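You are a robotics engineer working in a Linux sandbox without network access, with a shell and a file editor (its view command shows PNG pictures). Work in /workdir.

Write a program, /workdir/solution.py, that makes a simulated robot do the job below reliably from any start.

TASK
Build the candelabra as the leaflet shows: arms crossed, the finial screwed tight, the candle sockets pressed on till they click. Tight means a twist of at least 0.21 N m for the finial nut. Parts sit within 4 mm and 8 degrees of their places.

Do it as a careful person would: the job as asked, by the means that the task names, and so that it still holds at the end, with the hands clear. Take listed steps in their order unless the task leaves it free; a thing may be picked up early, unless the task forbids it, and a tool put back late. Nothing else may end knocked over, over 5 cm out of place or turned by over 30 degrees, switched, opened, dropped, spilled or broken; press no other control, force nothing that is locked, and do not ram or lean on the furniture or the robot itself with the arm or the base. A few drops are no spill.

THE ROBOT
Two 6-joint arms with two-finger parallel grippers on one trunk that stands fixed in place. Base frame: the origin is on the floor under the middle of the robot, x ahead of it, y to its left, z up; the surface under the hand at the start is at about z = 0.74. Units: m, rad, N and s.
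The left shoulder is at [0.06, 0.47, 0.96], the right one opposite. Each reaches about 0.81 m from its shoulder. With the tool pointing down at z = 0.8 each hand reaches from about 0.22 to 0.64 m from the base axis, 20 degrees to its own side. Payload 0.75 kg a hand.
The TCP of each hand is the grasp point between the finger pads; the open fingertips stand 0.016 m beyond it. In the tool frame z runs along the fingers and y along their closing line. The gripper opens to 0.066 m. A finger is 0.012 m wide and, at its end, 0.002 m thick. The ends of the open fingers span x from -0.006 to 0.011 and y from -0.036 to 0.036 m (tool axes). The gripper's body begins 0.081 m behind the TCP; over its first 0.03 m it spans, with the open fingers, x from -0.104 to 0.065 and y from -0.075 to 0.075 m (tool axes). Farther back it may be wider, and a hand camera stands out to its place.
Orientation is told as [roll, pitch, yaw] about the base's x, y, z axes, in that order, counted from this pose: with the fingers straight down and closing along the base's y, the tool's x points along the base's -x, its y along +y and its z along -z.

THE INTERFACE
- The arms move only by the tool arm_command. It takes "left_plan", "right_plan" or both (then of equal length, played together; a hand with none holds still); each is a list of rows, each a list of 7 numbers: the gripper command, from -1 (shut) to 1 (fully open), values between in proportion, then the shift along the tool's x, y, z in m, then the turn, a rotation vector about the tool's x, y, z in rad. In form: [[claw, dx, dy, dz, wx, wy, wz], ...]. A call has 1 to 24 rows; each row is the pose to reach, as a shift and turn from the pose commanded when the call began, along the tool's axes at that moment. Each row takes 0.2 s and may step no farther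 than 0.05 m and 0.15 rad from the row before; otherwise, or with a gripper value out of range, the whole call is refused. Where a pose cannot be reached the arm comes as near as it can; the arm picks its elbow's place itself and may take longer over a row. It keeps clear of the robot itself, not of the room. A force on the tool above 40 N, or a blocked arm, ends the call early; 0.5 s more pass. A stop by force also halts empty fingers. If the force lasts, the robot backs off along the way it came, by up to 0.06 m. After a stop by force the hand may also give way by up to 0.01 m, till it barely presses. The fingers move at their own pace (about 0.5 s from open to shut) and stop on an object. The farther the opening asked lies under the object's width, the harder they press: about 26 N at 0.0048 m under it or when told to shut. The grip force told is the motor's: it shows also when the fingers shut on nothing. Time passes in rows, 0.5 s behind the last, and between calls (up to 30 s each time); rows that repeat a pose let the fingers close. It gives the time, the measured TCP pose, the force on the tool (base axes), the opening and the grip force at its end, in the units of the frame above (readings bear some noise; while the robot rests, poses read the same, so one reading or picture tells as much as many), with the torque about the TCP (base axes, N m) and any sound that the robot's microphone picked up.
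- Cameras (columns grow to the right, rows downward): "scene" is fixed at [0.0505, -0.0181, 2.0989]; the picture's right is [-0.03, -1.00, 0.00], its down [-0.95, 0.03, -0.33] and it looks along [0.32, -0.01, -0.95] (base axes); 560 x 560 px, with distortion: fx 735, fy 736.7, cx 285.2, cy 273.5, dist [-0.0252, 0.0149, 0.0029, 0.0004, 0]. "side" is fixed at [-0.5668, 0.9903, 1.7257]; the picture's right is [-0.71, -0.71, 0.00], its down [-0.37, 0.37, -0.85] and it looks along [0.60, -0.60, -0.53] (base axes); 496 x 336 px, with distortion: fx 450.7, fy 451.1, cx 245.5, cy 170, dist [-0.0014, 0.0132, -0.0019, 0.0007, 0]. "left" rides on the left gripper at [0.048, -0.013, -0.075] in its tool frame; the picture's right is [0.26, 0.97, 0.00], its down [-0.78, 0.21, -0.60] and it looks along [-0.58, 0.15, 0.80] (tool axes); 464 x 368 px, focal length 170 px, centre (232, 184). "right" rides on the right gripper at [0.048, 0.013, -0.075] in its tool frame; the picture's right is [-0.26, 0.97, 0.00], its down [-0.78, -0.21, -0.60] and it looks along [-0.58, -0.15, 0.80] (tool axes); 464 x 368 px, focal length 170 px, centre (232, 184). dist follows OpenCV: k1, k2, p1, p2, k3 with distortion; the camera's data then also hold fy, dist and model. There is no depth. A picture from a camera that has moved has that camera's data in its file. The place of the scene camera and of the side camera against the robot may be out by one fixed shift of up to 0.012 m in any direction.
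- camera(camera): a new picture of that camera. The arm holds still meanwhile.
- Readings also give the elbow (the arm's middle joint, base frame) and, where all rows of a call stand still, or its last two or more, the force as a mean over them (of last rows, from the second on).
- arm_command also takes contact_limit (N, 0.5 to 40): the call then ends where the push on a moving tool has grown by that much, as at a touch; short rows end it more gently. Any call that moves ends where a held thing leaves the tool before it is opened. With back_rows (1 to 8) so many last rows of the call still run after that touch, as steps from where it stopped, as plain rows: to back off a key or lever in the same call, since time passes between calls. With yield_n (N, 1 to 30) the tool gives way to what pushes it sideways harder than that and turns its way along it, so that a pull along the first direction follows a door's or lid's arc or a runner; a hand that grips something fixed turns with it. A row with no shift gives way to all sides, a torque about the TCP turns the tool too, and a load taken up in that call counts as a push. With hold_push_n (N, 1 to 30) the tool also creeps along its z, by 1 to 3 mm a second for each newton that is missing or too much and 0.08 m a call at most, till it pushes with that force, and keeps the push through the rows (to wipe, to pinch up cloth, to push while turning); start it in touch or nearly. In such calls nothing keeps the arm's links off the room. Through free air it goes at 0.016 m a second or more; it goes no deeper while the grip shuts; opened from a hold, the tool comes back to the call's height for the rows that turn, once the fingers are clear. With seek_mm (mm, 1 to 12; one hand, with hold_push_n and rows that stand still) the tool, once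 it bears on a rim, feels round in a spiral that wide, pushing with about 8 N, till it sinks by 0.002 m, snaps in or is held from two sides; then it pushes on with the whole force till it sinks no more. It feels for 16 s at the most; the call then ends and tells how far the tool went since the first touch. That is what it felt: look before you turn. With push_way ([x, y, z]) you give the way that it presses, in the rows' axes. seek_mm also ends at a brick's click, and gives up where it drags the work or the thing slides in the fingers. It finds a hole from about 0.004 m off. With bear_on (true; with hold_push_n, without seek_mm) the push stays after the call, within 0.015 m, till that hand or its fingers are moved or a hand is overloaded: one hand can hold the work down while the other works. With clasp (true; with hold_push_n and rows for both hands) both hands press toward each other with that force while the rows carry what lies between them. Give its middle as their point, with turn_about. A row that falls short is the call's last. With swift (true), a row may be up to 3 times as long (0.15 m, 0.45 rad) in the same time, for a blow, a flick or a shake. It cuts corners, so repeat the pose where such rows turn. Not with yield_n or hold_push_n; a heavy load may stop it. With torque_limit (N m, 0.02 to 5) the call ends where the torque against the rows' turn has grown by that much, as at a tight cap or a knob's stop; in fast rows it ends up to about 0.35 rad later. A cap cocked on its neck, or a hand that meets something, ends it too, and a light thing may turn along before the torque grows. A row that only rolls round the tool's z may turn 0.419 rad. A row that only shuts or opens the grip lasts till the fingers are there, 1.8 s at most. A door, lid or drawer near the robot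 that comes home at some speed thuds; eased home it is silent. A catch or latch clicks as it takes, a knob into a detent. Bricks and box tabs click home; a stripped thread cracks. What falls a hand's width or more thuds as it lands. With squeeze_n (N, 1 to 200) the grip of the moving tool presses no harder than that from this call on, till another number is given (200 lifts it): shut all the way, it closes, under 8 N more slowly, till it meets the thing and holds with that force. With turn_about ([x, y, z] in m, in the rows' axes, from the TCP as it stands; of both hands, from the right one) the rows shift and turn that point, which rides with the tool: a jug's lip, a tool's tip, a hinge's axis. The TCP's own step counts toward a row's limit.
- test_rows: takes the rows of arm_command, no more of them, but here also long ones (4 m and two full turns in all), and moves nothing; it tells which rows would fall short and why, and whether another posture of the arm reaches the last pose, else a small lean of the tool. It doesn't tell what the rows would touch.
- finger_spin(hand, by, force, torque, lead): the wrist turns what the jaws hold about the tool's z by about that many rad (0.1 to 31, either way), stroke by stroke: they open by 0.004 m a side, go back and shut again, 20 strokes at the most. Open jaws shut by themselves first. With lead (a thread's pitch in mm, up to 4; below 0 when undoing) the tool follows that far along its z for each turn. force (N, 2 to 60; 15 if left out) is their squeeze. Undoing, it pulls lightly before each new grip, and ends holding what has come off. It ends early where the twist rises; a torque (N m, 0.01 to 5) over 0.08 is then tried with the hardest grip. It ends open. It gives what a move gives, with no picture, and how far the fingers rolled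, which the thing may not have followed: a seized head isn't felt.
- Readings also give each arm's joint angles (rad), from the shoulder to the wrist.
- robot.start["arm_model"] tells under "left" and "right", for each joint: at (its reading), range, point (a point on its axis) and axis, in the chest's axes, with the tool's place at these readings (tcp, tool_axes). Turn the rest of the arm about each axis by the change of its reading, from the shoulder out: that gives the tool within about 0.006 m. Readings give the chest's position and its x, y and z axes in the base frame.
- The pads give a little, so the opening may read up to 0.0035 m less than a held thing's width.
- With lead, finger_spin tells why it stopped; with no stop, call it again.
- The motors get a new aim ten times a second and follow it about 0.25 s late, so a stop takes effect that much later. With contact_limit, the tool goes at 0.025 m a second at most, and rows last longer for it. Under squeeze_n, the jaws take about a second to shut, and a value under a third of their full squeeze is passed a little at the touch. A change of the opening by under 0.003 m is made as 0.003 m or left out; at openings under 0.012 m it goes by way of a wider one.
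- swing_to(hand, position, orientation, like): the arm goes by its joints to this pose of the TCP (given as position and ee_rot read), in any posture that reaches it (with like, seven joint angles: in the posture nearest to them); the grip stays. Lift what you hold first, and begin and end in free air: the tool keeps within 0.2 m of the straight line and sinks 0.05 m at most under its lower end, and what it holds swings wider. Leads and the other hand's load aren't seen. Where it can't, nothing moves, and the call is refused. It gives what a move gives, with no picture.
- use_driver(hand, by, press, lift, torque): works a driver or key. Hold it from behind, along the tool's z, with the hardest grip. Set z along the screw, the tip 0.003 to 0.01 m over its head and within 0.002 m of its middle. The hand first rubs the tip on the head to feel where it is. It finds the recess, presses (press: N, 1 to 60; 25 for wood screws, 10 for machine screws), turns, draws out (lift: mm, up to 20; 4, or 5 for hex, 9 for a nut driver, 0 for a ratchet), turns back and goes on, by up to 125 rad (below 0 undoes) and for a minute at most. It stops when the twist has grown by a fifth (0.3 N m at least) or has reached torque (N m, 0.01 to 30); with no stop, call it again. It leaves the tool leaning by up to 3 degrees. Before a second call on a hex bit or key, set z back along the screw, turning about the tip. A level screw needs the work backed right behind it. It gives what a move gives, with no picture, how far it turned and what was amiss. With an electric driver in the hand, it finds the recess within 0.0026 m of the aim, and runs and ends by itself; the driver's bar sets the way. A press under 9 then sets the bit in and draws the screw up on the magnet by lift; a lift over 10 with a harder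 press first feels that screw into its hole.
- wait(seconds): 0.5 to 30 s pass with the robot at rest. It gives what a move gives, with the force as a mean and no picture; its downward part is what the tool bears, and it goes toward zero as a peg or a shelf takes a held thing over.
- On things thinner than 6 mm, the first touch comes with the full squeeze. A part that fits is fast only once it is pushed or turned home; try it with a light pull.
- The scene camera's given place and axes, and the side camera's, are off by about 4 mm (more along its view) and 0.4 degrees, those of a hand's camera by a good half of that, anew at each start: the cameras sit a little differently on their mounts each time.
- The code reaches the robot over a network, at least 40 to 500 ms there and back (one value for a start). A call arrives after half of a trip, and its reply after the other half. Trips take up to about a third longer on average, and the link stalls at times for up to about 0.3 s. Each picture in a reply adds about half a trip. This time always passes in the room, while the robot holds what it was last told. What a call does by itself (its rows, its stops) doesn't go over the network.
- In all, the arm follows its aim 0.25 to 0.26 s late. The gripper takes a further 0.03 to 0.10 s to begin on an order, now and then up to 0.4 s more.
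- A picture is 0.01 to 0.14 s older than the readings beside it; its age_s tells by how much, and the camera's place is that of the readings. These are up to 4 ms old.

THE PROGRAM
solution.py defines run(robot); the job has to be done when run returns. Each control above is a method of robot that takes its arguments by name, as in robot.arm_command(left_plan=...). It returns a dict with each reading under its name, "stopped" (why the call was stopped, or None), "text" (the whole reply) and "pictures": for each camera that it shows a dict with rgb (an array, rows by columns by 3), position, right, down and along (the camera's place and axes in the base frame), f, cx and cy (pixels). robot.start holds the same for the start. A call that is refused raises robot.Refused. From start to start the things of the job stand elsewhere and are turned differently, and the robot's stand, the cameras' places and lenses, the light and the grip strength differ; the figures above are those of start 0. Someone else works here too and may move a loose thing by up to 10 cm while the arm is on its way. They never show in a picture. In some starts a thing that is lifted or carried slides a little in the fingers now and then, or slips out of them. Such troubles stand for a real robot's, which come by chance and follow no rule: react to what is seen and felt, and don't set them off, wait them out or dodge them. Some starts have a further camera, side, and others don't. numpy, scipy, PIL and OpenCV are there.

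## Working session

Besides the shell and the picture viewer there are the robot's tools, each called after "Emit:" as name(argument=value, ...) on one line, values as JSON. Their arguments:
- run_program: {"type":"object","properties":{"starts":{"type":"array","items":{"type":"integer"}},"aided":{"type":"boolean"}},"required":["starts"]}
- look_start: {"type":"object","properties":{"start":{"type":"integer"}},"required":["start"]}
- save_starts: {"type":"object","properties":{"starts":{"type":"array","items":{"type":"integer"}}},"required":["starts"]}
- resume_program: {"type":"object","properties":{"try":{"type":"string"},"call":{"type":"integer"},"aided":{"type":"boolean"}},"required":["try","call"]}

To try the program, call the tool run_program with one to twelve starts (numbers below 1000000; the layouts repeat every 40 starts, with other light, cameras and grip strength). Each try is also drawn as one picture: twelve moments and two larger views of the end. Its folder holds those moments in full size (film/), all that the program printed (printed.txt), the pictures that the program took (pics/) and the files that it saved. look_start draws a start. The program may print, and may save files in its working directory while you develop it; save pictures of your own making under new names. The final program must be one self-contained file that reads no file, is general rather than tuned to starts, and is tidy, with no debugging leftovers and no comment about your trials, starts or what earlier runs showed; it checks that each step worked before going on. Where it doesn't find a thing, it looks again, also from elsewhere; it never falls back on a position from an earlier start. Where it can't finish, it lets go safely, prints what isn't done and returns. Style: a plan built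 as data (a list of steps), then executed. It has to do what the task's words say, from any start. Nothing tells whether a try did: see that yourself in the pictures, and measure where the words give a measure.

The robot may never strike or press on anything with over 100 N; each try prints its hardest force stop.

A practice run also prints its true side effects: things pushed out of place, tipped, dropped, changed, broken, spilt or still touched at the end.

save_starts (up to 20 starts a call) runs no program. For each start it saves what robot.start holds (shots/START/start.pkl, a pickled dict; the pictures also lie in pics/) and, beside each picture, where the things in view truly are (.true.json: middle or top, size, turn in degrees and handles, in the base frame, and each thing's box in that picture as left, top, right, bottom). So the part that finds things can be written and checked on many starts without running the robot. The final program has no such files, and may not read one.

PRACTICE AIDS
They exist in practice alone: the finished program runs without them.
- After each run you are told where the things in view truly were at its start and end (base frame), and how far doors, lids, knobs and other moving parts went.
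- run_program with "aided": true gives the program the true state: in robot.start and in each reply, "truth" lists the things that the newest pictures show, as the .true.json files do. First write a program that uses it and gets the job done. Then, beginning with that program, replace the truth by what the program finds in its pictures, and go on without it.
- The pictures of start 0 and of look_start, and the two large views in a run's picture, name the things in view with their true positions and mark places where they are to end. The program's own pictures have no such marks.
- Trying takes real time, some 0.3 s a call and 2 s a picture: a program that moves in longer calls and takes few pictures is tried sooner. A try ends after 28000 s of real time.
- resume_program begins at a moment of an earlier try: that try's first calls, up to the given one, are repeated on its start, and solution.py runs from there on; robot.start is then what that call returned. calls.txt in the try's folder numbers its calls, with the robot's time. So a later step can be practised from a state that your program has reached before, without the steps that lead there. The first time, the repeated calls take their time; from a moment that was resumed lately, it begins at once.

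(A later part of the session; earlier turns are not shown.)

```bash
cd /workdir; cat src/c_arm.py
```

```text
# ---------------------------------------------------------------- the arms

UPPER_ARM, FOREARM, HAND, BEND = 0.30585, 0.3, 0.19975, 0.196
LOWEST = np.array([-2.6, -1.7, 0.55, -2.9, 0.35, -2.98])
HIGHEST = np.array([2.6, 1.17, 2.95, 2.9, 2.13, 2.98])
WIDEST = 0.066
SHOULDER_JOINT, ROLL_JOINT = np.eye(6)[1], np.eye(6)[5]
SWING, DYING = np.array([0.008, 0, 0.016, 0.012, 0.012, 0.008]), (1, -0.75, 0.58, -0.42, 0.3, -0.15, 0)

# Sections of a finger (z, x from, x to, thickness) and the boxes of the gripper's body (x, y, z ranges).
FINGER = np.array([(-0.078, -0.028, 0.028, 0.027), (-0.05, -0.028, 0.028, 0.027), (-0.01, -0.0135, 0.016, 0.012),
                   (0.016, -0.004, 0.008, 0.002)])
BODY = [((-0.025, 0.025), (-0.077, 0.077), (-0.102, -0.078)), ((0.025, 0.065), (-0.028, 0.028), (-0.095, -0.073)),
        ((-0.12, -0.04), (-0.026, 0.026), (-0.14, -0.093)), ((-0.04, 0.04), (-0.04, 0.04), (-0.22, -0.102))]


def finger_points(width, side, heights):
    points = []
    for z in heights:
        front, back, thickness = (np.interp(z, FINGER[:, 0], FINGER[:, k]) for k in (1, 2, 3))
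        points += [(x, side * (width / 2 + y), z) for x in np.linspace(front, back, 4) for y in (0, thickness)]
    return np.array(points)


@functools.cache
def hand_points(width):
    """Points on the surface of the gripper, in its own axes."""
    points = [finger_points(width, side, (0.016, 0.008, 0, -0.01, -0.022, -0.036, -0.05, -0.064)) for side in (-1, 1)]
    for box in BODY:
        grid = np.array(list(itertools.product(*(np.linspace(a, b, int((b - a) / 0.022) + 2) for a, b in box))))
        points.append(grid[np.isclose(grid[:, :, None], box).any(axis=(1, 2))])
    return np.vstack(points)


class Arm:
    """One arm. `q` holds its joint angles as read, `aim` those last commanded, `p` and `R` its true tool pose."""
    SPREAD = np.array([0.02, 0.01, 0.01] + [0.05] * 3 + [0.003] * 3 + [0.004] * 3)

    def __init__(self, robot, name):
        self.robot, self.name = robot, name
        self.side = 1 if name == 'left' else -1
        self.shoulder = np.array([0.06, 0.47 * self.side, 0.96])
        self.error = np.zeros(12)  # of the six joints, then of the camera's place and axes
        self.lag = np.array([[-3, 4, 1, -4, -3, -3], [3, 29, 20, 4, 3, 3]]) / 1000  # while rising, while falling
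        self.opening, self.held = WIDEST, None
        self.read(robot.start)
        self.aim = self.q - self.lag.mean(axis=0)
        lens = View(robot.start['pictures'][name])
        self.mount = self.R.T @ (lens.c - self.p), self.R.T @ lens.R
        self.rest = self.inverse(np.array([0.04, 0.73 * self.side, 1.05]), attitude(1.6 * self.side))

    def chain(self, q):
        """Elbow, tool place and tool axes at these joint angles."""
        elbow = self.shoulder + UPPER_ARM * (rz(q[0]) @ ry(q[1] + BEND))[:, 2]
        forearm = rz(q[0]) @ ry(q[1] + q[2])
        R = forearm @ rz(q[3]) @ ry(q[4]) @ rz(q[5])
        return elbow, elbow + FOREARM * forearm[:, 2] + HAND * R[:, 2], R

    def inverse(self, p, R):
        wrist = p - HAND * R[:, 2] - self.shoulder
        cosine = (wrist @ wrist - UPPER_ARM ** 2 - FOREARM ** 2) / (2 * UPPER_ARM * FOREARM)
        fold = np.arccos(np.clip(cosine, -1, 1))
        pitch = np.arctan2(np.hypot(*wrist[:2]), wrist[2]) - np.arctan2(FOREARM * np.sin(fold),
                                                                        UPPER_ARM + FOREARM * np.cos(fold))
        M = (rz(bearing(wrist)) @ ry(pitch + fold)).T @ R
        return np.array([bearing(wrist), pitch - BEND, fold + BEND, bearing(M[:, 2]),
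                         np.arccos(np.clip(M[2, 2], -1, 1)), np.arctan2(M[2, 1], -M[2, 0])])

    def pose(self, q):
        return self.chain(q + self.error[:6])[1:]

    def joints(self, p, R, slack=0.0):
        """The joint angles for a tool pose, or None if it is out of reach."""
        q = self.inverse(p, R) - self.error[:6]
        return q if np.all(q > LOWEST - slack) and np.all(q < HIGHEST + slack) else None

    def camera(self, q):
        p, R = self.pose(q)
        return p + R @ (self.mount[0] + self.error[6:9]), R @ turn(self.error[9:]) @ self.mount[1]

    def read(self, reply):
        self.reply, self.width = reply, reply[self.name + '_gripper_width']
        axes = Rotation.from_euler('xyz', reply[self.name + '_ee_rot']).as_matrix() @ DOWNWARD
        self.q = self.inverse(np.array(reply[self.name + '_position']), axes)
        self.p, self.R = self.pose(self.q)

    def look(self):
        view = View(self.robot.camera(camera=self.name)['pictures'][self.name])
        view.eye, view.q = self, self.q
        view.c, view.R = self.camera(self.q)
        view.hide_fingers([self.p + finger_points(self.width, side, (0.016, -0.06)) @ self.R.T for side in (-1, 1)])
        return view

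    def rows_between(self, a, b):
        if np.allclose(a[:5], b[:5]):
            return int(abs(b[5] - a[5]) / 0.4) + 1
        poses = [self.chain(q) for q in np.linspace(a, b, 7)]
        return int(6 * max(max(np.linalg.norm(end - p) / 0.046, np.linalg.norm(turn_of(R.T @ axes)) / 0.14)
                           for (_, p, R), (_, end, axes) in zip(poses, poses[1:]))) + 1

    def send(self, aims, **options):
        """Command these joint angles one after the other."""
        steps = []
        for a, b in zip([self.aim, *aims], aims):
            count = self.rows_between(a, b)
            steps += [a + (b - a) * (k + 1) / count for k in range(count)]
        claw = float(np.clip(2 * self.opening / WIDEST - 1, -1, 1))
        for first in range(0, len(steps), 24):
            _, p0, R0 = self.chain(self.aim)
            rows = [[claw, *(R0.T @ (p - p0)).round(7).tolist(), *turn_of(R0.T @ R).round(7).tolist()]
                    for _, p, R in map(self.chain, steps[first:first + 24])]
            self.read(self.robot.arm_command(**{self.name + '_plan': rows}, **options))
            self.aim = steps[first + len(rows) - 1]
            if self.reply['stopped']:
                self.aim = self.q - self.lag.mean(axis=0) * ('measured one' not in self.reply['text'])
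                raise Failed(f'the {self.name} arm stopped: {self.reply["stopped"]}')

    def follow(self, path):
        """Pass through these joint angles; each command leads by the lag that friction gives the joint."""
        aims, lag = [], self.q - self.aim
        for before, q in zip([self.q, *path], path):
            lag = np.where(q - before > 3e-4, self.lag[0], np.where(q - before < -3e-4, self.lag[1], lag))
            aims.append(q - lag)
        self.send(aims)

    def straight(self, p, R, step=0.03):
        """The joint angles along the straight line to a tool pose; it ends with a short step."""
        shift, twist = p - self.p, turn_of(self.R.T @ R)
        count = int(max(np.linalg.norm(shift) / step, np.linalg.norm(twist) / (3.5 * step))) + 1
        path = [self.joints(self.p + shift * t, self.R @ turn(twist * t), 0.06)
                for t in np.r_[1:count, count - 0.3, count] / count]
        if any(q is None for q in path) or np.abs(np.diff([self.q, *path], axis=0)).max() > 1:
            raise Failed(f'the {self.name} arm cannot go straight there')
        return path

    def line(self, p, R=None, step=0.03):
        self.follow(self.straight(p, self.R if R is None else R, step))

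    def settle(self, p, R, tolerance=0.001):
        """Take up what friction has left of the way to a tool pose."""
        goal = self.straight(p, R)[-1]
        for _ in range(3):
            if np.linalg.norm(self.p - p) < tolerance:
                break
            left, lag = goal - self.q, self.q - self.aim
            lag = np.where(left > 0, np.minimum(self.lag[0], lag), np.maximum(self.lag[1], lag))
            self.send([np.where(abs(left) > np.array([1, 1.5, 2, 3, 3, 6]) / 1000, goal - lag, self.aim)])

    def holding(self, q=None):
        """The part in the hand, where it is at these joint angles."""
        p, R = self.pose(self.q if q is None else q)
        return self.held.moved(p + R @ self.held.p, R @ self.held.R)

    def hold(self, part):
        self.held = part.moved(self.R.T @ (part.p - self.p), self.R.T @ part.R)

    def lowered(self, q, offset, z):
        """These joint angles with the shoulder turned so that the tool's point `offset` is at the height z."""
        for _ in range(3):
            p, R = self.pose(q)
            point = p + R @ offset
            q = q + SHOULDER_JOINT * (point[2] - z) / ((point - self.shoulder) @ level(q[0]))
        return q

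    def poise(self, p, R, offset, height, tolerance):
        """Come to rest `height` above a tool pose, so that the shoulder alone will bring the tool's point `offset`
        down on its place. Dying swings leave each joint in the middle of its friction; the wrist does the rest."""
        goal, target = self.joints(p, R, 0.1), p + R @ offset
        if goal is None:
            raise Failed(f'the {self.name} arm does not reach the place')
        self.follow([self.lowered(goal, offset, target[2] + height + 0.004)])
        middle = self.lag.mean(axis=0)
        aim = self.lowered(goal, offset, target[2] + height) - np.r_[0, self.lag[0, 1], middle[2:]]
        self.send([aim + SWING * size for size in DYING])

        def landing(q):
            place, axes = self.pose(self.lowered(q, offset, target[2]))
            return (place + axes @ offset)[:2]

        for tries in range(8):
            miss = target[:2] - landing(self.q)
            if np.linalg.norm(miss) < tolerance * (1 + 0.1 * tries):
                break
            slope = np.array([landing(self.q + 0.001 * joint) - landing(self.q) for joint in np.eye(6)[3:5]]).T / 0.001
            middle[3:5] += (self.q - self.aim - middle)[3:5] / (tries + 2)
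            aim[3:5] = self.q[3:5] + np.linalg.solve(slope.T @ slope + 0.0004 * np.eye(2), slope.T @ miss) - middle[3:5]
            self.send([aim + SWING * [0, 0, 0, 1, 1, 0] * size for size in DYING])

    def sink(self, offset, z):
        """Lower the tool's point `offset` to the height z by the shoulder alone; gives the height it came to."""
        left = self.lowered(self.q, offset, z)[1] - self.lag[0, 1] - self.aim[1]
        count = int(abs(left) / 0.006) + 1
        self.send([self.aim + SHOULDER_JOINT * left * (k + 1) / count for k in range(count)])
        return (self.p + self.R @ offset)[2]

    def grip(self, opening, squeeze=200):
        self.opening = opening
        self.send([self.aim], squeeze_n=squeeze)

    def reset(self):
        """Go to rest by the robot's own means, so that the commanded pose is known exactly."""
        _, p, R = self.chain(self.rest)
        angles = Rotation.from_matrix(R @ DOWNWARD).as_euler('xyz')
        like = np.insert(self.rest * [-self.side, 1, 1, -self.side, 1, -self.side], 2, 0)
        self.read(self.robot.swing_to(hand=self.name, position=p.tolist(), orientation=angles.tolist(),
                                      like=like.tolist()))
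        self.aim = self.rest


class Overhead:
    """The scene camera."""
    SPREAD = np.array([0.01] * 3 + [0.008] * 3)

    def __init__(self, robot):
        self.robot, self.error = robot, np.zeros(6)
        self.given = View(robot.start['pictures']['scene'])

    def camera(self, _):
        return self.given.c + self.error[:3], turn(self.error[3:]) @ self.given.R

    def look(self):
        view = View(self.robot.camera(camera='scene')['pictures']['scene'])
        view.eye, view.q = self, None
        view.c, view.R = self.camera(None)
        return view


# ---------------------------------------------------------------- calibration

def in_sight(part, view):
    """Whether the view shows the part near enough, from above and clear of the fingers."""
    ray = part.at(0, 0.015) - view.c
    distance = np.linalg.norm(ray)
    return (distance / view.f < 0.0024 and -ray[2] > 0.55 * distance
            and view.sample(view.free, view.project(part.outline(view)[0])[None]).mean() > 0.8)


def align(view, parts):
    """Turn an uncalibrated view until the parts lie on what it shows."""
    colours = cv2.GaussianBlur(view.colours() * view.free[..., None], (0, 0), 1.2)
    turns = Rotation.from_rotvec(list(itertools.product(np.arange(-0.14, 0.141, 0.0175), repeat=3))).as_matrix()
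    u, v = np.random.default_rng(0).uniform(-0.12, 0.12, (2, 60000))
    merit = 0
    for part in parts:
        if np.linalg.norm(part.p - view.c) < 0.45 and part.upright:
            score = 1
            for tone, height, region in part.shape['zones']:
                inside = np.flatnonzero(region(u, v))[:16]
                local = (part.p + np.c_[u[inside], v[inside], 0 * inside + height] @ part.R.T - view.c) @ view.R @ turns
                pixels = local[..., :2] / np.maximum(local[..., 2:], 0.01) * view.f + view.middle
                score = score * view.sample(colours[..., tone], pixels).mean(axis=1)
            merit = merit + score
    view.R = view.R @ turns[np.argmax(merit)]


def sightings(view, parts, reach):
    """(view, part, height, pixel) for each part that the view shows well: where its middle lies in the picture."""
    found = []
    for part in parts:
        if part.kind != 'rack' and part.upright and in_sight(part, view):
            twin = part.moved(part.p)
            if fit([twin], [view], sliding(twin, reach / 1.8 * np.linalg.norm(part.p - view.c) / view.f), reach) > 0.5:
                height = twin.outline(view)[0][:, 2].mean() - twin.p[2]
                found.append((view, part, height, view.project(twin.at(0, height))))
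    return found


def calibrate(eyes, views, sights):
    """Adjust the errors of arms and cameras, and the parts' places, until all sightings agree."""
    parts = list({id(part): part for _, part, _, _ in sights}.values())
    places = np.array([part.p for part in parts])
    index = np.array([parts.index(part) for _, part, _, _ in sights])
    rows = np.array([views.index(view) for view, _, _, _ in sights])
    lifted = places[index] + np.outer([height for _, _, height, _ in sights], UP)
    pixels = np.array([(pixel - view.middle) / view.f for view, _, _, pixel in sights])
    focal = np.array([[view.f] for view, _, _, _ in sights])
    cuts = np.cumsum([len(eye.error) for eye in eyes])

    def misfit(x):
        *errors, shifts = np.split(x, cuts)
        for eye, error in zip(eyes, errors):
            eye.error = error * eye.SPREAD
        for view in views:
            view.c, view.R = view.eye.camera(view.q)
        shifts = np.c_[shifts.reshape(-1, 2), np.zeros(len(parts))] * 0.02
        for part, place in zip(parts, places + shifts):
            part.p = place
        local = np.einsum('ni,nij->nj', lifted + shifts[index] - np.array([view.c for view in views])[rows],
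                          np.array([view.R for view in views])[rows])
        return np.r_[((local[:, :2] / local[:, 2:] - pixels) * focal / 0.45).ravel(), x]

    x = np.r_[np.concatenate([eye.error / eye.SPREAD for eye in eyes]), np.zeros(2 * len(parts))]
    for scale in (6.0, 2.0):
        x = least_squares(misfit, x, loss='cauchy', f_scale=scale, max_nfev=15).x
    return np.linalg.norm(misfit(x)[:2 * len(sights)].reshape(-1, 2), axis=1) * 0.45
```

```bash
cd /workdir; cat src/d_bench.py src/e_hands.py
```

```text
# ---------------------------------------------------------------- the table and the ways over it

KIT = ['rack', 'arm', 'arm', 'purple bead', 'purple bead', 'pink bead', 'finial', 'spacer'] + ['ring', 'socket'] * 4
AREA = (0.12, -0.72), (0.84, 0.62)
HEADINGS = np.radians(np.arange(-180, 180, 10))
LOOK = 0.05  # how far above its goal the hand stops for a picture

# Poses for the left hand (x, y, z, heading, direction and amount of a tilt); the right hand mirrors them.
SURVEY = [(0.36, 0.27, 1.0, -0.6, 0, 0), (0.40, 0.34, 0.97, -2.3, 0, 0), (0.44, 0.2, 0.97, -2.2, -0.6, 0.35),
          (0.34, 0.30, 0.97, -1.6, 1.2, 0.4), (0.36, 0.02, 0.97, -1.1, 0, 0), (0.27, 0.2, 0.97, -0.5, 2.6, 0.3),
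          (0.54, 0.22, 0.97, -0.4, 0, 0), (0.33, 0.12, 0.97, 0.2, 2.4, 0.35), (0.42, 0.15, 0.97, 1.0, 0, 0),
          (0.36, 0.22, 0.97, 0.9, -2.1, 0.4)]

Move = collections.namedtuple('Move', 'cost arm part pick goal')


def likenesses(part):
    """The poses in which the part looks as it does now."""
    if not part.upright:
        turns = (0, np.pi)
    else:
        turns = np.arange(0, 6.2, part.shape['period']) if 'period' in part.shape else HEADINGS
    return [part.moved(part.p, part.R @ rz(angle)) for angle in turns]


def holds(part):
    """The ways to take hold of a part, as (cost, the part in the tool's frame)."""
    _, height, reach = part.shape['grip']
    leans = part.shape.get('leans', (0, 0.15, 0.3, 0.45, 0.6, 0.75, 0.85))
    if not part.upright:
        leans = np.outer((0.73, 0.6, 0.9, 1.25, np.pi / 2, 1.9, 2.2), (1, -1)).ravel()
    for lean in leans:
        for twist in (-0.5, -0.25, 0, 0.25, 0.5) if part.kind == 'arm' and part.upright else (0,):
            R = attitude(twist, lean)
            p = height * UP - reach * R[:, 2]
            if part.upright:
                p[2] = max(p[2], 0.002 - (finger_points(0, 1, [0.016]) @ R[2]).min())
            else:
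                p[0] -= 0.001 * np.sign(R[0, 2])
            yield 0.3 * (part.kind == 'arm' and abs(twist) < 0.4), part.moved(-R.T @ p, R.T)


def tool_pose(part, held):
    """The tool pose that has the held part where `part` is."""
    R = part.R @ held.R.T
    return part.p - R @ held.p, R


def opening_for(part):
    return min(part.shape['grip'][0] + 0.016, WIDEST)


def strain(q):
    """How near the joints are to their ends."""
    return (np.maximum(1 - np.minimum(q - LOWEST, HIGHEST - q) / 0.35, 0) ** 2).sum() + 0.15 * q[3] ** 2


def gaps(points, columns):
    """How far each point is from the nearest of these cylinders, taken as solid down to the table."""
    low, high = points.min(axis=0) - 0.07, points.max(axis=0) + 0.07
    x, y, radius, _, top = columns.T
    near = (x + radius > low[0]) & (x - radius < high[0]) & (y + radius > low[1]) & (y - radius < high[1])
    x, y, radius, _, top = columns[near & (top > low[2])].T[:, :, None]
    return outside(np.hypot(points[:, 0] - x, points[:, 1] - y) - radius, points[:, 2] - top).min(axis=0, initial=0.07)


def outside(beside, above):
    return np.where(np.minimum(beside, above) > 0, np.hypot(beside, above), np.maximum(beside, above))


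class Bench:
    """What is known of the table: the loose parts, the candelabra so far and whatever else is in the way."""

    def __init__(self, robot):
        self.robot, self.overhead = robot, Overhead(robot)
        self.arms = [Arm(robot, 'left'), Arm(robot, 'right')]
        self.loose, self.built, self.views = [], [], []
        self.clutter = [(np.zeros((1, 1)), TABLE + 0.19)]  # (map of the distance to it, its height)
        self.ground = self.chart = None
        self.reserved = np.zeros((0, 5))  # cylinders where nothing may be put down

    @property
    def foot(self):
        return self.built[0]

    def placed(self, kind):
        return [part for part in self.built if part.kind == kind]

    def lying(self, kind):
        return [part for part in self.loose if part.kind == kind]

    def others(self, *parts):
        return [part for part in self.loose + self.built if part not in parts]

    def columns(self, *parts):
        return cylinders(*self.others(*parts))

    def survey(self):
        """Find the parts from above, then calibrate the arms and their cameras on them."""
        self.park()
        scene = self.overhead.look()
        parts = detect([scene], ['foot'] + KIT)
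        self.views = []
        for arm in self.arms:
            for x, y, z, heading, way, tilt in SURVEY:
                R = turn(tilt * level(way * arm.side - np.pi / 2)) @ attitude(heading * arm.side)
                self.travel(arm, arm.inverse(np.array([x, y * arm.side, z]), R), margin=0)
                self.views.append(arm.look())
                align(self.views[-1], parts)
        for reach in (6, 3):
            sights = sightings(scene, parts, 2.5) + [s for view in self.views for s in sightings(view, parts, reach)]
            misses = calibrate([*self.arms, self.overhead], [scene, *self.views], sights)
        for arm in self.arms:
            arm.read(arm.reply)
            if sum(view.eye is arm and miss < 1 for (view, *_), miss in zip(sights, misses)) < 12:
                raise Failed(f'the {arm.name} camera saw too little to be calibrated')
        self.chart = Map(self.views, *AREA)
        self.scan()

    def scan(self):
        """Look at the whole table afresh."""
        self.park()
        scene = self.overhead.look()
        self.find_foot(scene)
        wanted = list(KIT)
        for part in self.built + [arm.held for arm in self.arms if arm.held]:
            if part.kind in wanted:
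                wanted.remove(part.kind)
        found = detect([scene], wanted, self.built)
        for part in found:
            wanted.remove(part.kind)
        if wanted:
            found += detect(self.views, wanted, self.built + found)
        self.loose = found + self.find_candles(scene, found)
        self.map_clutter(scene)

    def find_foot(self, scene):
        if self.built and fit(self.built, [scene], sliding(self.foot, 0.0001), 2) > 0.3:
            return
        found = detect([scene], ['foot']) or detect(self.views, ['foot'])
        if not found:
            raise Failed('the foot is not to be seen')
        self.built = self.built or found
        shift = found[0].p - self.foot.p
        for part in self.built:
            part.p = part.p + shift

    def find_candles(self, scene, parts):
        """The candles in the holes of the rack that have not been emptied."""
        racks, before = [part for part in parts if part.kind == 'rack'], self.lying('rack')
        if not racks:
            return []
        holes = CANDLE_HOLES
        if before:
            if racks[0].R[:, 0] @ before[0].R[:, 0] < 0:
                racks[0].R = racks[0].R @ rz(np.pi)
            holes = [x for x in holes if any(apart(c.p, before[0].at(x)) < 0.02 for c in self.lying('candle'))]
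        return [Part('candle', racks[0].at(x, 0.006)) for x in holes]

    def map_clutter(self, scene):
        """What is neither mat nor a part counts as low along its edge and as tall farther in."""
        above = Map([scene], *AREA).layer(0.005)
        mat = np.where(above[..., :BRIGHT].sum(axis=2) > 0.9, above[..., MAT], self.chart.layer(0.005)[..., MAT]) > 0.5
        mat = cv2.morphologyEx(np.uint8(mat), cv2.MORPH_OPEN, np.ones((7, 7))) > 0
        rows, columns = np.flatnonzero(mat.sum(axis=1) > 100), np.flatnonzero(mat.sum(axis=0) > 40)
        table = np.zeros(mat.shape, bool)
        table[rows[0]:, :columns[-1]] = True
        for part in self.loose + self.built:
            mat |= self.chart.covered(part, 0.012 + 0.4 * (cylinders(part)[:, 4].max() - TABLE) * (part.kind != 'foot'))

        def distance(free):
            return cv2.distanceTransform(np.uint8(free), cv2.DIST_L2, 5) * Map.CELL

        depth = distance(table & ~mat)
        self.clutter = [(distance(depth < 0.005) - 0.005, TABLE + 0.04), (distance(depth < 0.022), TABLE + 0.2)]
        self.ground = np.minimum(distance(table), self.clutter[0][0])

    @staticmethod
    def lookup(field, points):
        cells = np.rint((points[..., :2] - AREA[0]) / Map.CELL).astype(int)
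        cells = np.clip(cells, 0, np.subtract(field.shape, 1))
        return field[cells[..., 0], cells[..., 1]]

    def clearance(self, arm, q, opening, columns, held=None):
        """The least gap between the arm, with what it holds, and everything else."""
        elbow, p, R = arm.chain(q + arm.error[:6])
        hand = hand_points(round(opening, 3))
        points = p + hand @ R.T
        gap = (points[hand[:, 2] < -0.04, 2] - TABLE).min()
        if held is not None:
            points = np.vstack([points, p + (held.p + surface(held.kind) @ held.R.T) @ R.T])
        forearm = np.linspace(p - HAND * R[:, 2], elbow, 8)
        for cloud, radius in ((points, 0), (forearm, 0.04)):
            beam = outside(cloud[:, 0] - 0.185, cloud[:, 2] - 0.835)
            fields = [outside(self.lookup(field, cloud), cloud[:, 2] - top) for field, top in self.clutter]
            gap = min(gap, np.min([beam, gaps(cloud, columns), *fields]) - radius)
        return gap

    def travel(self, arm, goal, margin=0.02):
        """Take the arm to these joint angles, over whatever is in the way. The other arm goes to rest first."""
        if goal is None:
            raise Failed(f'the {arm.name} arm does not reach the place')
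        if goal is not arm.rest:
            self.park(arm)
        columns, routes = self.columns(), []
        opening = max(arm.opening, arm.width)
        ends = [(q, arm.pose(q)[0]) for q in (arm.q, goal)]
        for height in np.arange(min(p[2] for _, p in ends), 1.26, 0.03):
            a, b = (q - SHOULDER_JOINT * min(max(height - p[2], 0) / apart(p, arm.shoulder), 0.9) for q, p in ends)
            gap = min(self.clearance(arm, q, opening, columns, arm.held)
                      for q in np.linspace(a, b, 2 * arm.rows_between(a, b) + 4))
            routes.append((gap, a, b))
            if gap >= margin:
                break
        gap, a, b = max(routes, key=lambda route: route[0])
        if gap < min(margin, 0.004):
            raise Failed(f'there is no free way for the {arm.name} arm')
        corners = [q for q, before in zip((a, b, goal), (arm.q, a, b)) if abs(q - before).max() > 0.001] or [goal]
        last = [arm.q, *corners][-2]
        arm.follow(corners[:-1] + [goal + (last - goal) * 0.3 / arm.rows_between(last, goal), goal])

    def park(self, *busy):
        for arm in self.arms:
            if arm not in busy and arm.aim is not arm.rest:
                self.travel(arm, arm.rest)
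                arm.reset()

    def best_pose(self, arm, poses, opening, columns, rise, spent=0.0, limit=np.inf):
        """Of these tool poses, the one with the most room and the least strain and lean, as (cost, index)."""
        rated, best = [], (limit, None)
        for index, (p, R) in enumerate(poses):
            q = arm.joints(p, R)
            above = None if q is None else arm.joints(p + rise * UP, R)
            if above is not None:
                rated.append((spent + max(strain(q), strain(above)) + 1.5 * (1 + R[2, 2]), index, q))
        for cost, index, q in sorted(rated, key=lambda entry: entry[0]):
            if cost >= best[0]:
                break
            gap = self.clearance(arm, q, opening, columns)
            if gap > 0.003 and cost + 3 * (1 - min(gap / 0.02, 1)) ** 2 < best[0]:
                best = cost + 3 * (1 - min(gap / 0.02, 1)) ** 2, index
        return best

    def plan(self, part, goals, rise, columns):
        """The best Move that takes the part to one of the poses `goals` from `rise` above it; with no goals, the best
        way to pick it up. Where there is none, the cost is infinite."""
        opening, best = opening_for(part), Move(np.inf, None, part, None, None)
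        for arm, (cost, held) in itertools.product(self.arms, holds(part)):
            picks = [tool_pose(like, held) for like in likenesses(part)]
            cost, pick = self.best_pose(arm, picks, opening, columns, LOOK, cost, best.cost)
            if pick is None or not self.fits_round(part, picks[pick], opening):
                continue
            if not goals:
                best = Move(cost, arm, part, picks[pick], None)
                continue
            puts = [tool_pose(goal, held) for goal in goals]
            cost, goal = self.best_pose(arm, puts, opening - 0.006, columns, rise, cost, best.cost)
            if goal is not None:
                best = Move(cost, arm, part, picks[pick], goals[goal])
        return best

    @staticmethod
    def fits_round(part, pose, opening):
        """Whether the open hand at this pose keeps clear of the part that it is to take."""
        return gaps(pose[0] + hand_points(round(opening, 3)) @ pose[1].T, cylinders(part)).min() > 0.002

    def spots(self, part, axes, near, columns, count):
        """Free places on the mat for the part with one of these axes, the roomiest and best in reach first."""
        grid = np.array(list(itertools.product(np.arange(0.24, 0.66, 0.015), np.arange(-0.5, 0.55, 0.015), [TABLE])))
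        rated = []
        for R in axes:
            model = Part(part.kind, np.zeros(3), R)
            model.p = -np.r_[model.at(0, model.shape['grip'][1])[:2], 0 if model.upright else -model.shape['body'][0][1]]
            room = np.full(len(grid), 0.035)
            for x, y, radius, _, _ in cylinders(model)[::1 + len(model.shape['body']) // 5]:
                points = grid + [x, y, 0]
                room = np.minimum(room, np.minimum(self.lookup(self.ground, points), gaps(points, columns)) - radius)
            reach = np.hypot(*(grid - near.shoulder).T[:2])
            costs = -60 * room + 20 * np.maximum(abs(reach - 0.42) - 0.08, 0) + np.hypot(*(grid - part.p).T[:2])
            rated += [(cost, model.moved(model.p + point)) for cost, point in zip(costs[room > 0.012], grid[room > 0.012])]
        chosen = []
        for _, spot in sorted(rated, key=lambda entry: entry[0]):
            if all(apart(spot.p, other.p) > 0.04 or np.any(spot.R != other.R) for other in chosen):
                chosen.append(spot)
                if len(chosen) == count:
                    break
        return chosen


@functools.cache
def surface(kind):
    """Points on the bottom and top edges of a part's body."""
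    return np.vstack([solid((radius, 0), (radius, height), sides=6, x=x) for x, radius, height in KINDS[kind]['body']])


# ---------------------------------------------------------------- taking, carrying and setting down

UPRIGHT = [np.eye(3)]
LYING = [rz(angle) @ ry(-np.pi / 2) for angle in HEADINGS[::3]]


def shifts(*sizes):
    return [np.r_[size * axis, 0, 0, 0] for size, axis in zip(sizes, np.eye(3))]


def turning(axis, size, about=(0, 0, 0)):
    """The freedom to turn about an axis through the point `about`, counted from the part's origin."""
    return np.r_[np.cross(about, axis), axis] * size


def confirm(bench, view, part):
    """Find a loose part in a hand's picture near the place where it is thought to be."""
    if fit([part], [view], sliding(part, 0.004), 10, bench.others(part)) < 0.45:
        raise Failed(f'the {part.kind} is not where it was')


def gauge(arm, view):
    """Measure how the part lies in the fingers."""
    part, (x, y, z) = arm.holding(), arm.R.T
    pads = part.at(0, part.shape['grip'][1]) - part.p
    freedom = [np.r_[0.002 * x, 0, 0, 0], np.r_[0.0007 * y, 0, 0, 0], np.r_[0.0015 * z, 0, 0, 0], turning(y, 0.03, pads)]
    if part.kind == 'arm':
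        freedom.append(turning(UP, 0.02))
    if fit([part], [view], freedom, 6) < 0.35:
        raise Failed(f'the {part.kind} does not lie in the fingers as it should')
    arm.hold(part)


def descend(arm, p, R):
    arm.line(p + 0.012 * UP, R)
    arm.settle(p + 0.012 * UP, R, 0.0015)
    arm.line(p, R, 0.006)
    arm.settle(p, R, 0.0012)


def close_on(arm, part):
    arm.grip(0)
    if not -0.005 < arm.width - part.shape['grip'][0] < 0.004:
        raise Failed(f'the fingers did not close on the {part.kind}')


def pick_up(bench, move):
    arm, part, (p, R) = move.arm, move.part, move.pick
    arm.opening = opening_for(part)
    bench.travel(arm, arm.joints(p + LOOK * UP, R))
    before = part.moved(part.p)
    confirm(bench, arm.look(), part)
    twist = part.R @ before.R.T
    p, R = part.p + twist @ (p - before.p), twist @ R
    descend(arm, p, R)
    close_on(arm, part)
    pads = part.at(0, part.shape['grip'][1])
    arm.hold(part.moved(part.p + arm.R[:, 1] * ((arm.p - pads) @ arm.R[:, 1])))
    bench.loose.remove(part)
    arm.line(arm.p + LOOK * UP, R, 0.015)
    gauge(arm, arm.look())


def let_go(arm, rise):
    """Open the fingers a little and draw them off upward; gives the part as it was left."""
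    part, arm.held = arm.holding(), None
    arm.grip(min(arm.width + 0.011, WIDEST))
    arm.line(arm.p + rise * UP, step=0.02)
    return part


def put_down(bench, arm, goal):
    p, R = tool_pose(goal, arm.held)
    bench.travel(arm, arm.joints(p + LOOK * UP, R, 0.1))
    gauge(arm, arm.look())
    p, R = tool_pose(goal, arm.held)
    descend(arm, p, R)
    left = let_go(arm, LOOK)
    part = goal.moved(np.r_[left.p[:2], goal.p[2]])
    bench.loose.append(part)
    confirm(bench, arm.look(), part)


def best_spot(bench, part, axes, onward):
    """The best Move to a free place, counting what `onward` says it will cost to go on from there."""
    columns = bench.columns(part)
    best = Move(np.inf, None, part, None, None)
    spots = [bench.spots(part, axes, arm, np.vstack([columns, bench.reserved]), 8) for arm in bench.arms]
    if apart(part.p, bench.arms[0].shoulder) > apart(part.p, bench.arms[1].shoulder):
        spots.reverse()
    for spot in filter(None, itertools.chain(*itertools.zip_longest(*spots))):
        if best.cost < 1 + 2 * (not part.upright):
            break
        move = bench.plan(part, likenesses(spot), LOOK, columns)
        if move.cost < best.cost:
            best = min(best, move._replace(cost=move.cost + onward(spot)), key=lambda option: option.cost)
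    return best


def carry(bench, move):
    if move.arm is None:
        raise Failed(f'there is no way to move the {move.part.kind}')
    pick_up(bench, move)
    put_down(bench, move.arm, move.goal)


def set_aside(bench, part):
    """The best Move that takes a part to a free place where it can be had later."""
    columns = np.vstack([bench.columns(part, bench.foot), bench.reserved[:1]])
    axes = LYING if not part.upright else [rz(a) for a in HEADINGS[:18:2]] if part.kind == 'arm' else UPRIGHT
    return best_spot(bench, part, axes, lambda spot: bench.plan(spot, [], 0, columns).cost)


def take(bench, kind, goals, rise):
    """Get a part of this kind into the hand that can bring it to one of the goals, as (arm, goal). On the way a part
    may have to be stood up, brought nearer or freed of a neighbour."""
    for _ in range(5):
        if not bench.lying(kind):
            raise Failed(f'no {kind} is to be seen')
        direct = min((bench.plan(part, goals, rise, bench.columns(part)) for part in bench.lying(kind) if part.upright),
                     key=lambda move: move.cost, default=Move(np.inf, None, bench.lying(kind)[0], None, None))
        part, columns, detour = direct.part, bench.columns(direct.part), direct
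        if direct.cost > 4 and kind != 'candle':
            axes = [rz(a) for a in HEADINGS[:18:2]] if kind == 'arm' else UPRIGHT
            detour = best_spot(bench, part, axes, lambda spot: bench.plan(spot, goals, rise, columns).cost)
        if direct.arm and direct.cost <= detour.cost:
            pick_up(bench, direct)
            return direct.arm, direct.goal
        if detour.cost > 8 and not part.upright:
            def standing(spot):
                place = np.r_[spot.at(0, 0.02)[:2], TABLE]
                return bench.plan(spot, likenesses(Part(kind, place)), LOOK, columns).cost + 2
            detour = min(detour, best_spot(bench, part, LYING, standing), key=lambda move: move.cost)
        if detour.arm is None:
            movable = [other for other in bench.loose if other is not part and other.kind not in ('rack', 'candle')]
            detour = set_aside(bench, min(movable, key=lambda other: gaps(part.p[None], cylinders(other))[0]
                                          + 0.01 * apart(other.p, part.p), default=part))
        carry(bench, detour)
    raise Failed(f'the {kind} cannot be brought to its place')
```

```bash
cd /workdir; cat src/f_job.py src/g_run.py dev/wrap.py mk.py show.py
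```

```text
# ---------------------------------------------------------------- the steps of the job

STACKED = {'purple bead': 0.028, 'pink bead': 0.028, 'spacer': 0.013, 'arm': 0.014}
SOCKET_SEAT, CANDLE_SEAT = 0.004, 0.02

# Where to tap, one after the other, along and across the hand's heading (in steps of the search).
TAPS = np.array([(0, 0), (1, 0), (-1, 0), (0, 0.8), (0, -0.8), (2, 0), (-2, 0), (1.1, 0.9), (-1.1, -0.9), (1.1, -0.9),
                 (-1.1, 0.9), (3, 0), (-3, 0), (0, 1.7), (0, -1.7), (2.2, 1), (-2.2, -1), (2.2, -1), (-2.2, 1)])


def lane(start, end):
    """Cylinders over the way that the foot slides."""
    return np.array([(x, y, 0.07, TABLE, TABLE + 0.02) for x, y, _ in np.linspace(start, end, 12)])


def in_the_way(part, columns, margin):
    return any(gaps(np.array([(x, y, TABLE)]), columns)[0] < radius + margin for x, y, radius, _, _ in cylinders(part))


def choose_station(bench):
    """A place for the foot that both hands reach well and that few parts must be cleared from."""
    def cost(place):
        crown = np.array([(*place[:2], 0.13, TABLE, TABLE + 0.2)])
        total = sum(40 * max(apart(place, arm.shoulder) - 0.545, 0) + 200 * max(apart(place, arm.shoulder) - 0.565, 0)
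                    for arm in bench.arms) + 300 * max(0.066 - bench.lookup(bench.ground, place), 0)
        for part in bench.loose:
            weight = {'rack': 50, 'candle': 50, 'arm': 2}.get(part.kind, 1)
            total += weight * (in_the_way(part, lane(bench.foot.p, place), 0.012) or
                               part.kind in ('ring', 'socket', 'candle') and in_the_way(part, crown, 0.005))
        return total + 3 * apart(place, bench.foot.p)

    return min(np.array(list(itertools.product(np.arange(0.29, 0.41, 0.01), np.arange(-0.04, 0.041, 0.01), [TABLE]))),
               key=cost)


def clear_station(bench):
    """Move away whatever lies in the foot's way or could not be picked up beside the finished candelabra."""
    bench.station = place = choose_station(bench)
    crown = np.array([(*place[:2], 0.115, TABLE, TABLE + 0.2)])
    bench.reserved = np.vstack([crown, lane(bench.foot.p, place)])
    for _ in range(12):
        late = np.vstack([crown, cylinders(*bench.lying('rack'), *bench.lying('candle'))])
        early = np.vstack([cylinders(bench.foot.moved(place)), late[1:]])
        blockers = [part for part in bench.loose if part.kind not in ('rack', 'candle') and (
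            in_the_way(part, bench.reserved[1:], 0.01) or apart(part.p, place) < 0.25 and
            bench.plan(part, [], 0, late if part.kind in ('ring', 'socket', 'finial') else early).cost > 2.5)]
        if not blockers:
            return
        carry(bench, set_aside(bench, min(blockers, key=lambda p: bench.plan(p, [], 0, bench.columns(p)).cost)))
    raise Failed('the place for the foot does not get clear')


def slide_foot(bench):
    """Slide the foot by its rod to the station. The square rod turns to lie flat between the fingers as it goes."""
    clear_station(bench)
    foot, options = bench.foot, []
    for arm, (_, held), aside in itertools.product(bench.arms, holds(foot), (0, -0.15, 0.15, -0.3, 0.3)):
        heading = aside - arm.side * np.pi / 4
        poses = [tool_pose(foot.moved(place, rz(heading)), held) for place in np.linspace(foot.p, bench.station, 5)]
        if bench.fits_round(foot, poses[0], 0.04):
            cost = max(bench.best_pose(arm, [pose], 0.04, bench.columns(foot), 0.12)[0] for pose in poses)
            options.append((cost + 3 * abs(aside), arm, held, heading))
    cost, arm, held, heading = min(options, key=lambda option: option[0])
    if cost == np.inf:
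        raise Failed('no hand can slide the foot')
    p, R = tool_pose(foot.moved(foot.p, rz(heading)), held)
    stand_off = 0.125 * (UP - level(heading))
    arm.opening = 0.05
    bench.travel(arm, arm.joints(p + stand_off, R))
    confirm(bench, arm.look(), foot)
    p, R = tool_pose(foot.moved(foot.p, rz(heading)), held)
    arm.line(p + 0.04 * (UP - level(heading)), R)
    arm.line(p, R, 0.015)
    arm.settle(p, R, 0.002)
    close_on(arm, foot)
    goal = p + bench.station - foot.p
    if apart(goal, p) < 0.04:
        drag(arm, p + 0.03 * level(bearing(goal - p)), R)
    drag(arm, goal, R)
    arm.send([arm.q - arm.lag.mean(axis=0)])
    foot.p, foot.R = np.r_[(arm.p + arm.R @ held.p)[:2], TABLE], rz(bearing(arm.R[:, 1]))
    flat = arm.width < 0.0083
    arm.grip(0.04)
    arm.line(arm.p + stand_off, R)
    confirm(bench, arm.look(), foot)
    if not flat or apart(foot.p, bench.station) > 0.015:
        raise Failed('the foot did not come to its station')
    bench.reserved = np.array([(*foot.p[:2], 0.115, TABLE, TABLE + 0.2)])


def drag(arm, goal, R):
    """Pull something heavy along: the command runs ahead by as much as the joints give way."""
    end = arm.straight(goal, R)[-1]
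    arm.follow(arm.straight(goal, R, 0.012))
    for _ in range(5):
        if apart(arm.p, goal) < 0.003:
            break
        arm.send(list(np.linspace(arm.aim, arm.aim + 0.8 * (end - arm.q), 4)[1:]))


def locate(bench, arm, view, near=()):
    """Correct the candelabra's place by a hand's picture: as a whole, then the parts `near` by themselves."""
    hiding = [arm.holding()] if arm.held else []
    if fit(bench.built, [view], shifts(0.002, 0.002, 0.001), 6, hiding) < 0.25:
        raise Failed('the candelabra is not where it was')
    if near and fit(near, [view], shifts(0.0015, 0.0015, 0.0003), 5, bench.others(*near) + hiding) < 0.35:
        raise Failed(f'the {near[0].kind} is not to be seen')


def offer(bench, arm, yaw, mouth, near, depth, step):
    """Bring the held part over the point that `mouth` gives, and tap about there until it sinks in by `depth`."""
    def pose():
        return tool_pose(arm.held.moved(mouth(), rz(yaw)), arm.held)

    p, R = pose()
    ahead = np.cross(R[:, 1], UP)
    bench.travel(arm, arm.joints(p + 0.04 * UP + 0.02 * ahead * (R[2, 2] < -0.95), R, 0.1))
    for taps in (TAPS[:3], TAPS[:7], TAPS):
        view = arm.look()
        gauge(arm, view)
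        locate(bench, arm, view, near)
        p, R = pose()
        for along, across in taps * step:
            arm.poise(p + along * ahead + across * R[:, 1], R, arm.held.p, 0.009, 0.0004)
            if arm.sink(arm.held.p, mouth()[2] - depth - 0.003) < mouth()[2] - depth:
                return
            arm.follow([arm.lowered(arm.q, arm.held.p, mouth()[2] + 0.014)])
        arm.line(p + 0.04 * UP + 0.02 * ahead * (R[2, 2] < -0.95), R)
    raise Failed(f'the {arm.held.kind} does not go on')


def lower_to(arm, z):
    """Lower the held part along what guides it; gives the height that it came to."""
    arm.line(arm.p + (z - arm.holding().p[2]) * UP, step=0.008)
    return arm.holding().p[2]


def inspect(bench, arm, part, near=()):
    """Check from above that a part sits where it belongs, and count it as built."""
    view = arm.look()
    locate(bench, arm, view, near)
    freedom = shifts(0.001, 0.001, 0.001) + [turning(UP, 0.04)] * (part.kind == 'arm')
    seen = part.moved(part.p)
    support = fit([seen], [view], freedom, 5, bench.built)
    if support < 0.4 or np.linalg.norm(seen.p - part.p) > 0.0035:
        raise Failed(f'the {part.kind} does not sit in its place')
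    part.R = seen.R
    bench.built.append(part)


def stack_top(bench):
    return bench.foot.at(0, COLLAR + sum(STACKED.get(part.kind, 0) for part in bench.built))


def thread(bench, kind):
    """Put a bead or the spacer on the rod, as far down as the hand has room."""
    def release():
        return bench.foot.at(0, max(stack_top(bench)[2] - bench.foot.p[2], ROD_TOP - 0.08))

    arm, goal = take(bench, kind, likenesses(Part(kind, release())), ROD_TOP + TABLE + 0.04 - release()[2])
    offer(bench, arm, goal.yaw, lambda: bench.foot.at(0, ROD_TOP), (), 0.005, 0.003)
    lower_to(arm, release()[2] + 0.001)
    let_go(arm, ROD_TOP + TABLE + 0.025 - arm.p[2])
    inspect(bench, arm, Part(kind, stack_top(bench)))


def thread_arm(bench):
    """Put an arm on the square of the rod; the second goes across the first."""
    first = bench.placed('arm')
    yaws = first[0].yaw + np.array([-0.5, 0.5]) * np.pi if first else bench.foot.yaw + np.arange(4) * np.pi / 2
    seat = stack_top(bench)
    arm, goal = take(bench, 'arm', [Part('arm', seat, rz(yaw)) for yaw in yaws], ROD_TOP + TABLE + 0.04 - seat[2])
    offer(bench, arm, goal.yaw, lambda: bench.foot.at(0, ROD_TOP), (), 0.005, 0.002)
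    through = bench.foot.p[2] + SQUARE_TOP - 0.0055
    arm.sink(arm.held.p, through - 0.003)
    start = arm.aim
    for swing in (0.08, -0.08, 0.16, -0.16, 0.26, -0.26):
        if arm.holding().p[2] < through:
            break
        twist = arm.inverse(arm.p, rz(swing) @ arm.R) - arm.inverse(arm.p, arm.R)
        arm.send(list(np.linspace(arm.aim, start + twist, 7)[1:]))
    if arm.holding().p[2] > through:
        raise Failed('the arm does not go on the square')
    lower_to(arm, stack_top(bench)[2])
    part = let_go(arm, ROD_TOP + TABLE + 0.04 - arm.p[2])
    inspect(bench, arm, Part('arm', stack_top(bench), rz(part.yaw)))


PLAN = [
    ('find the parts', Bench.survey),
    ('bring the foot within reach of both hands', slide_foot),
    ('thread the first purple bead', thread, 'purple bead'),
    ('thread the spacer', thread, 'spacer'),
    ('thread the pink bead', thread, 'pink bead'),
    ('thread the first arm', thread_arm),
    ('thread the second purple bead', thread, 'purple bead'),
    ('thread the second arm across the first', thread_arm),
]


def run(robot):
    bench = Bench(robot)
    for number, (text, action, *arguments) in enumerate(PLAN):
        action(bench, *arguments)


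# ======== development wrapper
import pickle, os, sys, time, traceback, base64, zlib
np.set_printoptions(precision=4, suppress=True, linewidth=200)
D = dict(views=[], fits=[], calls=[], states={}, notes=[])
NAME = {'foot': 'candelabra foot', 'arm': 'candelabra arm', 'ring': 'drip ring', 'spacer': 'gem spacer', 'finial': 'finial nut',
        'purple bead': 'faceted bead', 'pink bead': 'faceted bead', 'candle': 'taper candle'}
class Spy:
    def __init__(s, robot, n): s.r = robot; s.start = robot.start; s.Refused = robot.Refused; s.n = n; s.t = 0; s.truth = None; s.rgb = None
    def __getattr__(s, name):
        f = getattr(s.r, name)
        def g(**kw):
            s.n += 1
            r = f(**kw); s.t = r.get('time', s.t); s.truth = r.get('truth', s.truth)
            if name == 'camera': s.rgb = r['pictures'][kw['camera']]['rgb']
            else:
                extra = [l[:260] for l in r['text'].split('\n') if not l.startswith(('left_', 'right_', 'chest', 'time')) and 'joints allow' not in l and l.strip()]
                if r.get('stopped') or 'heard' in r['text'] or 'short' in r['text']: say('  !', name, extra)
            return r
        return g
def say(*a): print('[%d %.0fs]' % (ROBOT.n, ROBOT.t), *a)
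def snap(parts): return [(p.kind, p.p.copy(), p.R.copy()) for p in parts]
def wrap_look(cls):
    old = cls.look
    def look(self):
        v = old(self); v.id = len(D['views'])
        D['views'].append(dict(rgb=ROBOT.rgb, c=v.c, R=v.R, q=v.q, f=v.f, h=getattr(self, 'name', 'scene'), width=getattr(self, 'width', 0), truth=ROBOT.truth,
                               n=ROBOT.n, by=sys._getframe(1).f_code.co_name, error=self.error.copy()))
        return v
    cls.look = look
wrap_look(Arm); wrap_look(Overhead)
_fit = fit
def fit(parts, views, freedom, reach=4.0, others=()):
    by = sys._getframe(1).f_code.co_name; before = snap(parts)
    s = _fit(parts, views, freedom, reach, others)
    if by not in ('detect', 'sightings'):
        D['fits'].append(dict(view=views[0].id, by=by, before=before, after=snap(parts), support=s, others=snap(others)))
        say('   fit', len(D['fits']) - 1, by, parts[0].kind, 'sup %.2f' % s, 'd', ((parts[0].p - before[0][1]) * 1e3).round(1), np.degrees(turn_of(parts[0].R @ before[0][2].T)).round(1))
    return s
_send = Arm.send
def send(self, aims, **kw):
    try: _send(self, aims, **kw)
    finally: D['calls'].append(dict(n=ROBOT.n, h=self.name, by=sys._getframe(1).f_code.co_name, aim=self.aim.copy(), q=self.q.copy(), F=self.reply[self.name + '_ft_force'], M=self.reply[self.name + '_wrist_torque'], w=self.width, gf=self.reply[self.name + '_gripper_force']))
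Arm.send = send
_sink = Arm.sink
def sink(self, offset, z):
    a = self.p + self.R @ offset; r = _sink(self, offset, z)
    say('   sink from', a, 'to', self.p + self.R @ offset, 'want %.4f' % z, 'F', self.reply[self.name + '_ft_force']); return r
Arm.sink = sink
_pick = pick_up
def pick_up(bench, move):
    say('  pick', move.part.kind, move.part.p[:2], move.arm.name, 'cost %.2f lean %.2f' % (move.cost, np.arccos(-move.pick[1][2, 2])), '->', move.goal.p)
    _pick(bench, move); a = move.arm
    say('  held', (a.held.p * 1e3).round(1), 'w', a.width, 'gf', a.reply[a.name + '_gripper_force'])
def state(bench):
    return dict(n=ROBOT.n, arms=[(a.error, a.mount, a.aim, a.aim is a.rest, a.opening, a.held and snap([a.held])[0], a.lag) for a in bench.arms], overhead=(bench.overhead.error, bench.overhead.given.c, bench.overhead.given.R),
                loose=snap(bench.loose), built=snap(bench.built), rest={k: v for k, v in bench.__dict__.items() if k in ('station', 'reserved', 'done')},
                mat=None if bench.chart is None else np.packbits(bench.chart.layer(0.005)[..., MAT] > .5))
def restore(robot, S):
    class R0: pass
    r0 = R0(); r0.start = dict(robot.start)
    if 'left_position' not in r0.start: r0.start.update(robot.wait(seconds=0.5))
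    r0.start['pictures'] = {k: robot.camera(camera=k)['pictures'][k] for k in ('left', 'right', 'scene')}
    bench = Bench(r0); bench.robot = bench.overhead.robot = robot
    for a, (e, m, aim, rest, o, h, lag) in zip(bench.arms, S['arms']):
        a.robot = robot; a.error, a.mount, a.aim, a.opening, a.held = e, m, a.rest if rest else aim, o, h and Part(*h); a.read(a.reply)
    bench.overhead.error = S['overhead'][0]
    bench.loose = [Part(*p) for p in S['loose']]; bench.built = [Part(*p) for p in S['built']]; bench.__dict__.update(S['rest'])
    bench.chart = Map([], *AREA); sh = len(bench.chart.x), len(bench.chart.y)
    bench.chart.layers[0.005] = np.float32(np.unpackbits(S['mat'])[:sh[0] * sh[1]].reshape(*sh, 1))
    bench.clutter = [(np.ones((1, 1)), 0)]; bench.ground = None
    return bench
_run = run
def run(robot):
    global ROBOT, Bench
    S = pickle.loads(zlib.decompress(base64.b64decode(RESUME))) if RESUME else None
    ROBOT = Spy(robot, S['n'] if S else 0); t0 = time.time()
    for k, (text, action, *args) in enumerate(PLAN):
        def step(bench, *a, action=action, text=text, k=k):
            if k not in D['states']: D['states'][k] = state(bench); D['states'][k]['maps'] = [(np.float16(f), t) for f, t in bench.clutter], None if bench.ground is None else np.float16(bench.ground)
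            say('== step', k, text, 'real %.0f' % (time.time() - t0))
            try: return action(bench, *a)
            except Exception as e: say('FAILED', repr(e)); raise
        PLAN[k] = (text, step, *args)
    if STOP: del PLAN[STOP:]
    if S:
        del PLAN[:FIRST]
        b = restore(ROBOT, S); b.clutter = [(np.float32(f), t) for f, t in S['maps'][0]]; b.ground = np.float32(S['maps'][1])
        Bench = lambda robot: b
    try: _run(ROBOT)
    except Exception: print(traceback.format_exc()[-900:])
    finally:
        say('end real %.0f' % (time.time() - t0)); pickle.dump(D, open('log.pkl', 'wb'))
#!/usr/bin/env python
# mk.py final | mk.py dev [stop=N] [from=runs/NNN_startS:step] [extra=dev/x.py]
import sys,glob,pickle,zlib,base64
src=''.join(open(f).read() for f in sorted(glob.glob('/workdir/src/[a-z]_*.py')))
o=dict(a.split('=') for a in sys.argv[2:])
if sys.argv[1]=='dev':
    res,first='',0
    if 'from' in o:
        d,first=o['from'].split(':');first=int(first);S=pickle.load(open(d+'/log.pkl','rb'))['states'][first]
        res=base64.b64encode(zlib.compress(pickle.dumps(S))).decode();print('resume at call',S['n'],len(res))
    if 'extra' in o: src+='\n'+open(o['extra']).read()
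    src+='\nSTOP=%s\nFIRST=%d\nRESUME=%r\n'%(o.get('stop',0),first,res)+open('/workdir/dev/wrap.py').read()
open('/workdir/solution.py','w').write(src);compile(src,'s','exec')
# show.py RUN calls a b | fits i j k ... | views i j k
exec(open('/workdir/off.py').read())
def load(run):
    d=glob.glob(f'/workdir/runs/{run}*')[0] if '/' not in run else run
    return pickle.load(open(d+'/log.pkl','rb'))
ARMS={n:Arm(Fake(0),n) for n in('left','right')}
def mkview(D,i):
    v=D['views'][i]
    if v['h']=='scene':
        return None
    w=View(dict(f=v['f'],cx=232.,cy=184.,position=v['c'],right=v['R'][:,0],down=v['R'][:,1],along=v['R'][:,2],rgb=v['rgb']))
    a=ARMS[v['h']];a.error=v['error'];p,R=a.pose(v['q']);w.p,w.tR=p,R;w.eye=a;w.q=v['q']
    w.hide_fingers([p+finger_points(v['width'],side,(0.016,-0.06))@R.T for side in(-1,1)]);return w
def fitpic(D,i,size=110,scale=3,which='after',dots=True):
    f=D['fits'][i];v=mkview(D,f['view']);parts=[Part(*p) for p in f[which]];others=[Part(*p) for p in f['others']]
    pts=edges(parts,v,others)[0];u=v.project(pts) if len(pts) else v.project(parts[0].p)[None]
    im=cv2.resize(np.uint8(255*np.clip(D['views'][f['view']]['rgb'][...,::-1]/255,0,1)**.7),None,fx=scale,fy=scale,interpolation=cv2.INTER_CUBIC)
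    if dots:
      for a in u: cv2.circle(im,tuple(np.int32(((a+.5)*scale-.5)*8)),5,(0,0,255),-1,cv2.LINE_AA,3)
    c=(u.min(0)+u.max(0))/2;lo=np.clip(c-size/2,0,[464-size,368-size]).astype(int)*scale
    return im[lo[1]:lo[1]+size*scale,lo[0]:lo[0]+size*scale]
if __name__=='__main__':
    D=load(sys.argv[1]);a=sys.argv[3:]
    if sys.argv[2]=='calls':
        err={v['h']:v['error'] for v in D['views']}
        for c in D['calls']:
            if int(a[0])<=c['n']<=int(a[1]):
                A=ARMS[c['h']];A.error=err.get(c['h'],A.error);p,R=A.pose(c['q'])
                print(c['n'],c['h'][0],c['by'][:6],p,'hd %.1f'%np.degrees(bearing(R[:,1])-np.pi/2),'lag',((c['q']-c['aim'])*1e3).round().astype(int),'F',c['F'],'M',c['M'],'w',c['w'],c['gf'])
    if sys.argv[2].startswith('fits'):
        size=int(sys.argv[2][4:] or 110);sc=max(1,390//size)
        mosaic([fitpic(D,int(i),size,sc) for i in a],min(len(a),1600//(size*sc)),labels=a)
    if sys.argv[2]=='views':
        mosaic([np.uint8(255*(D['views'][int(i)]['rgb'][...,::-1]/255)**.8) for i in a],3,labels=a)
```

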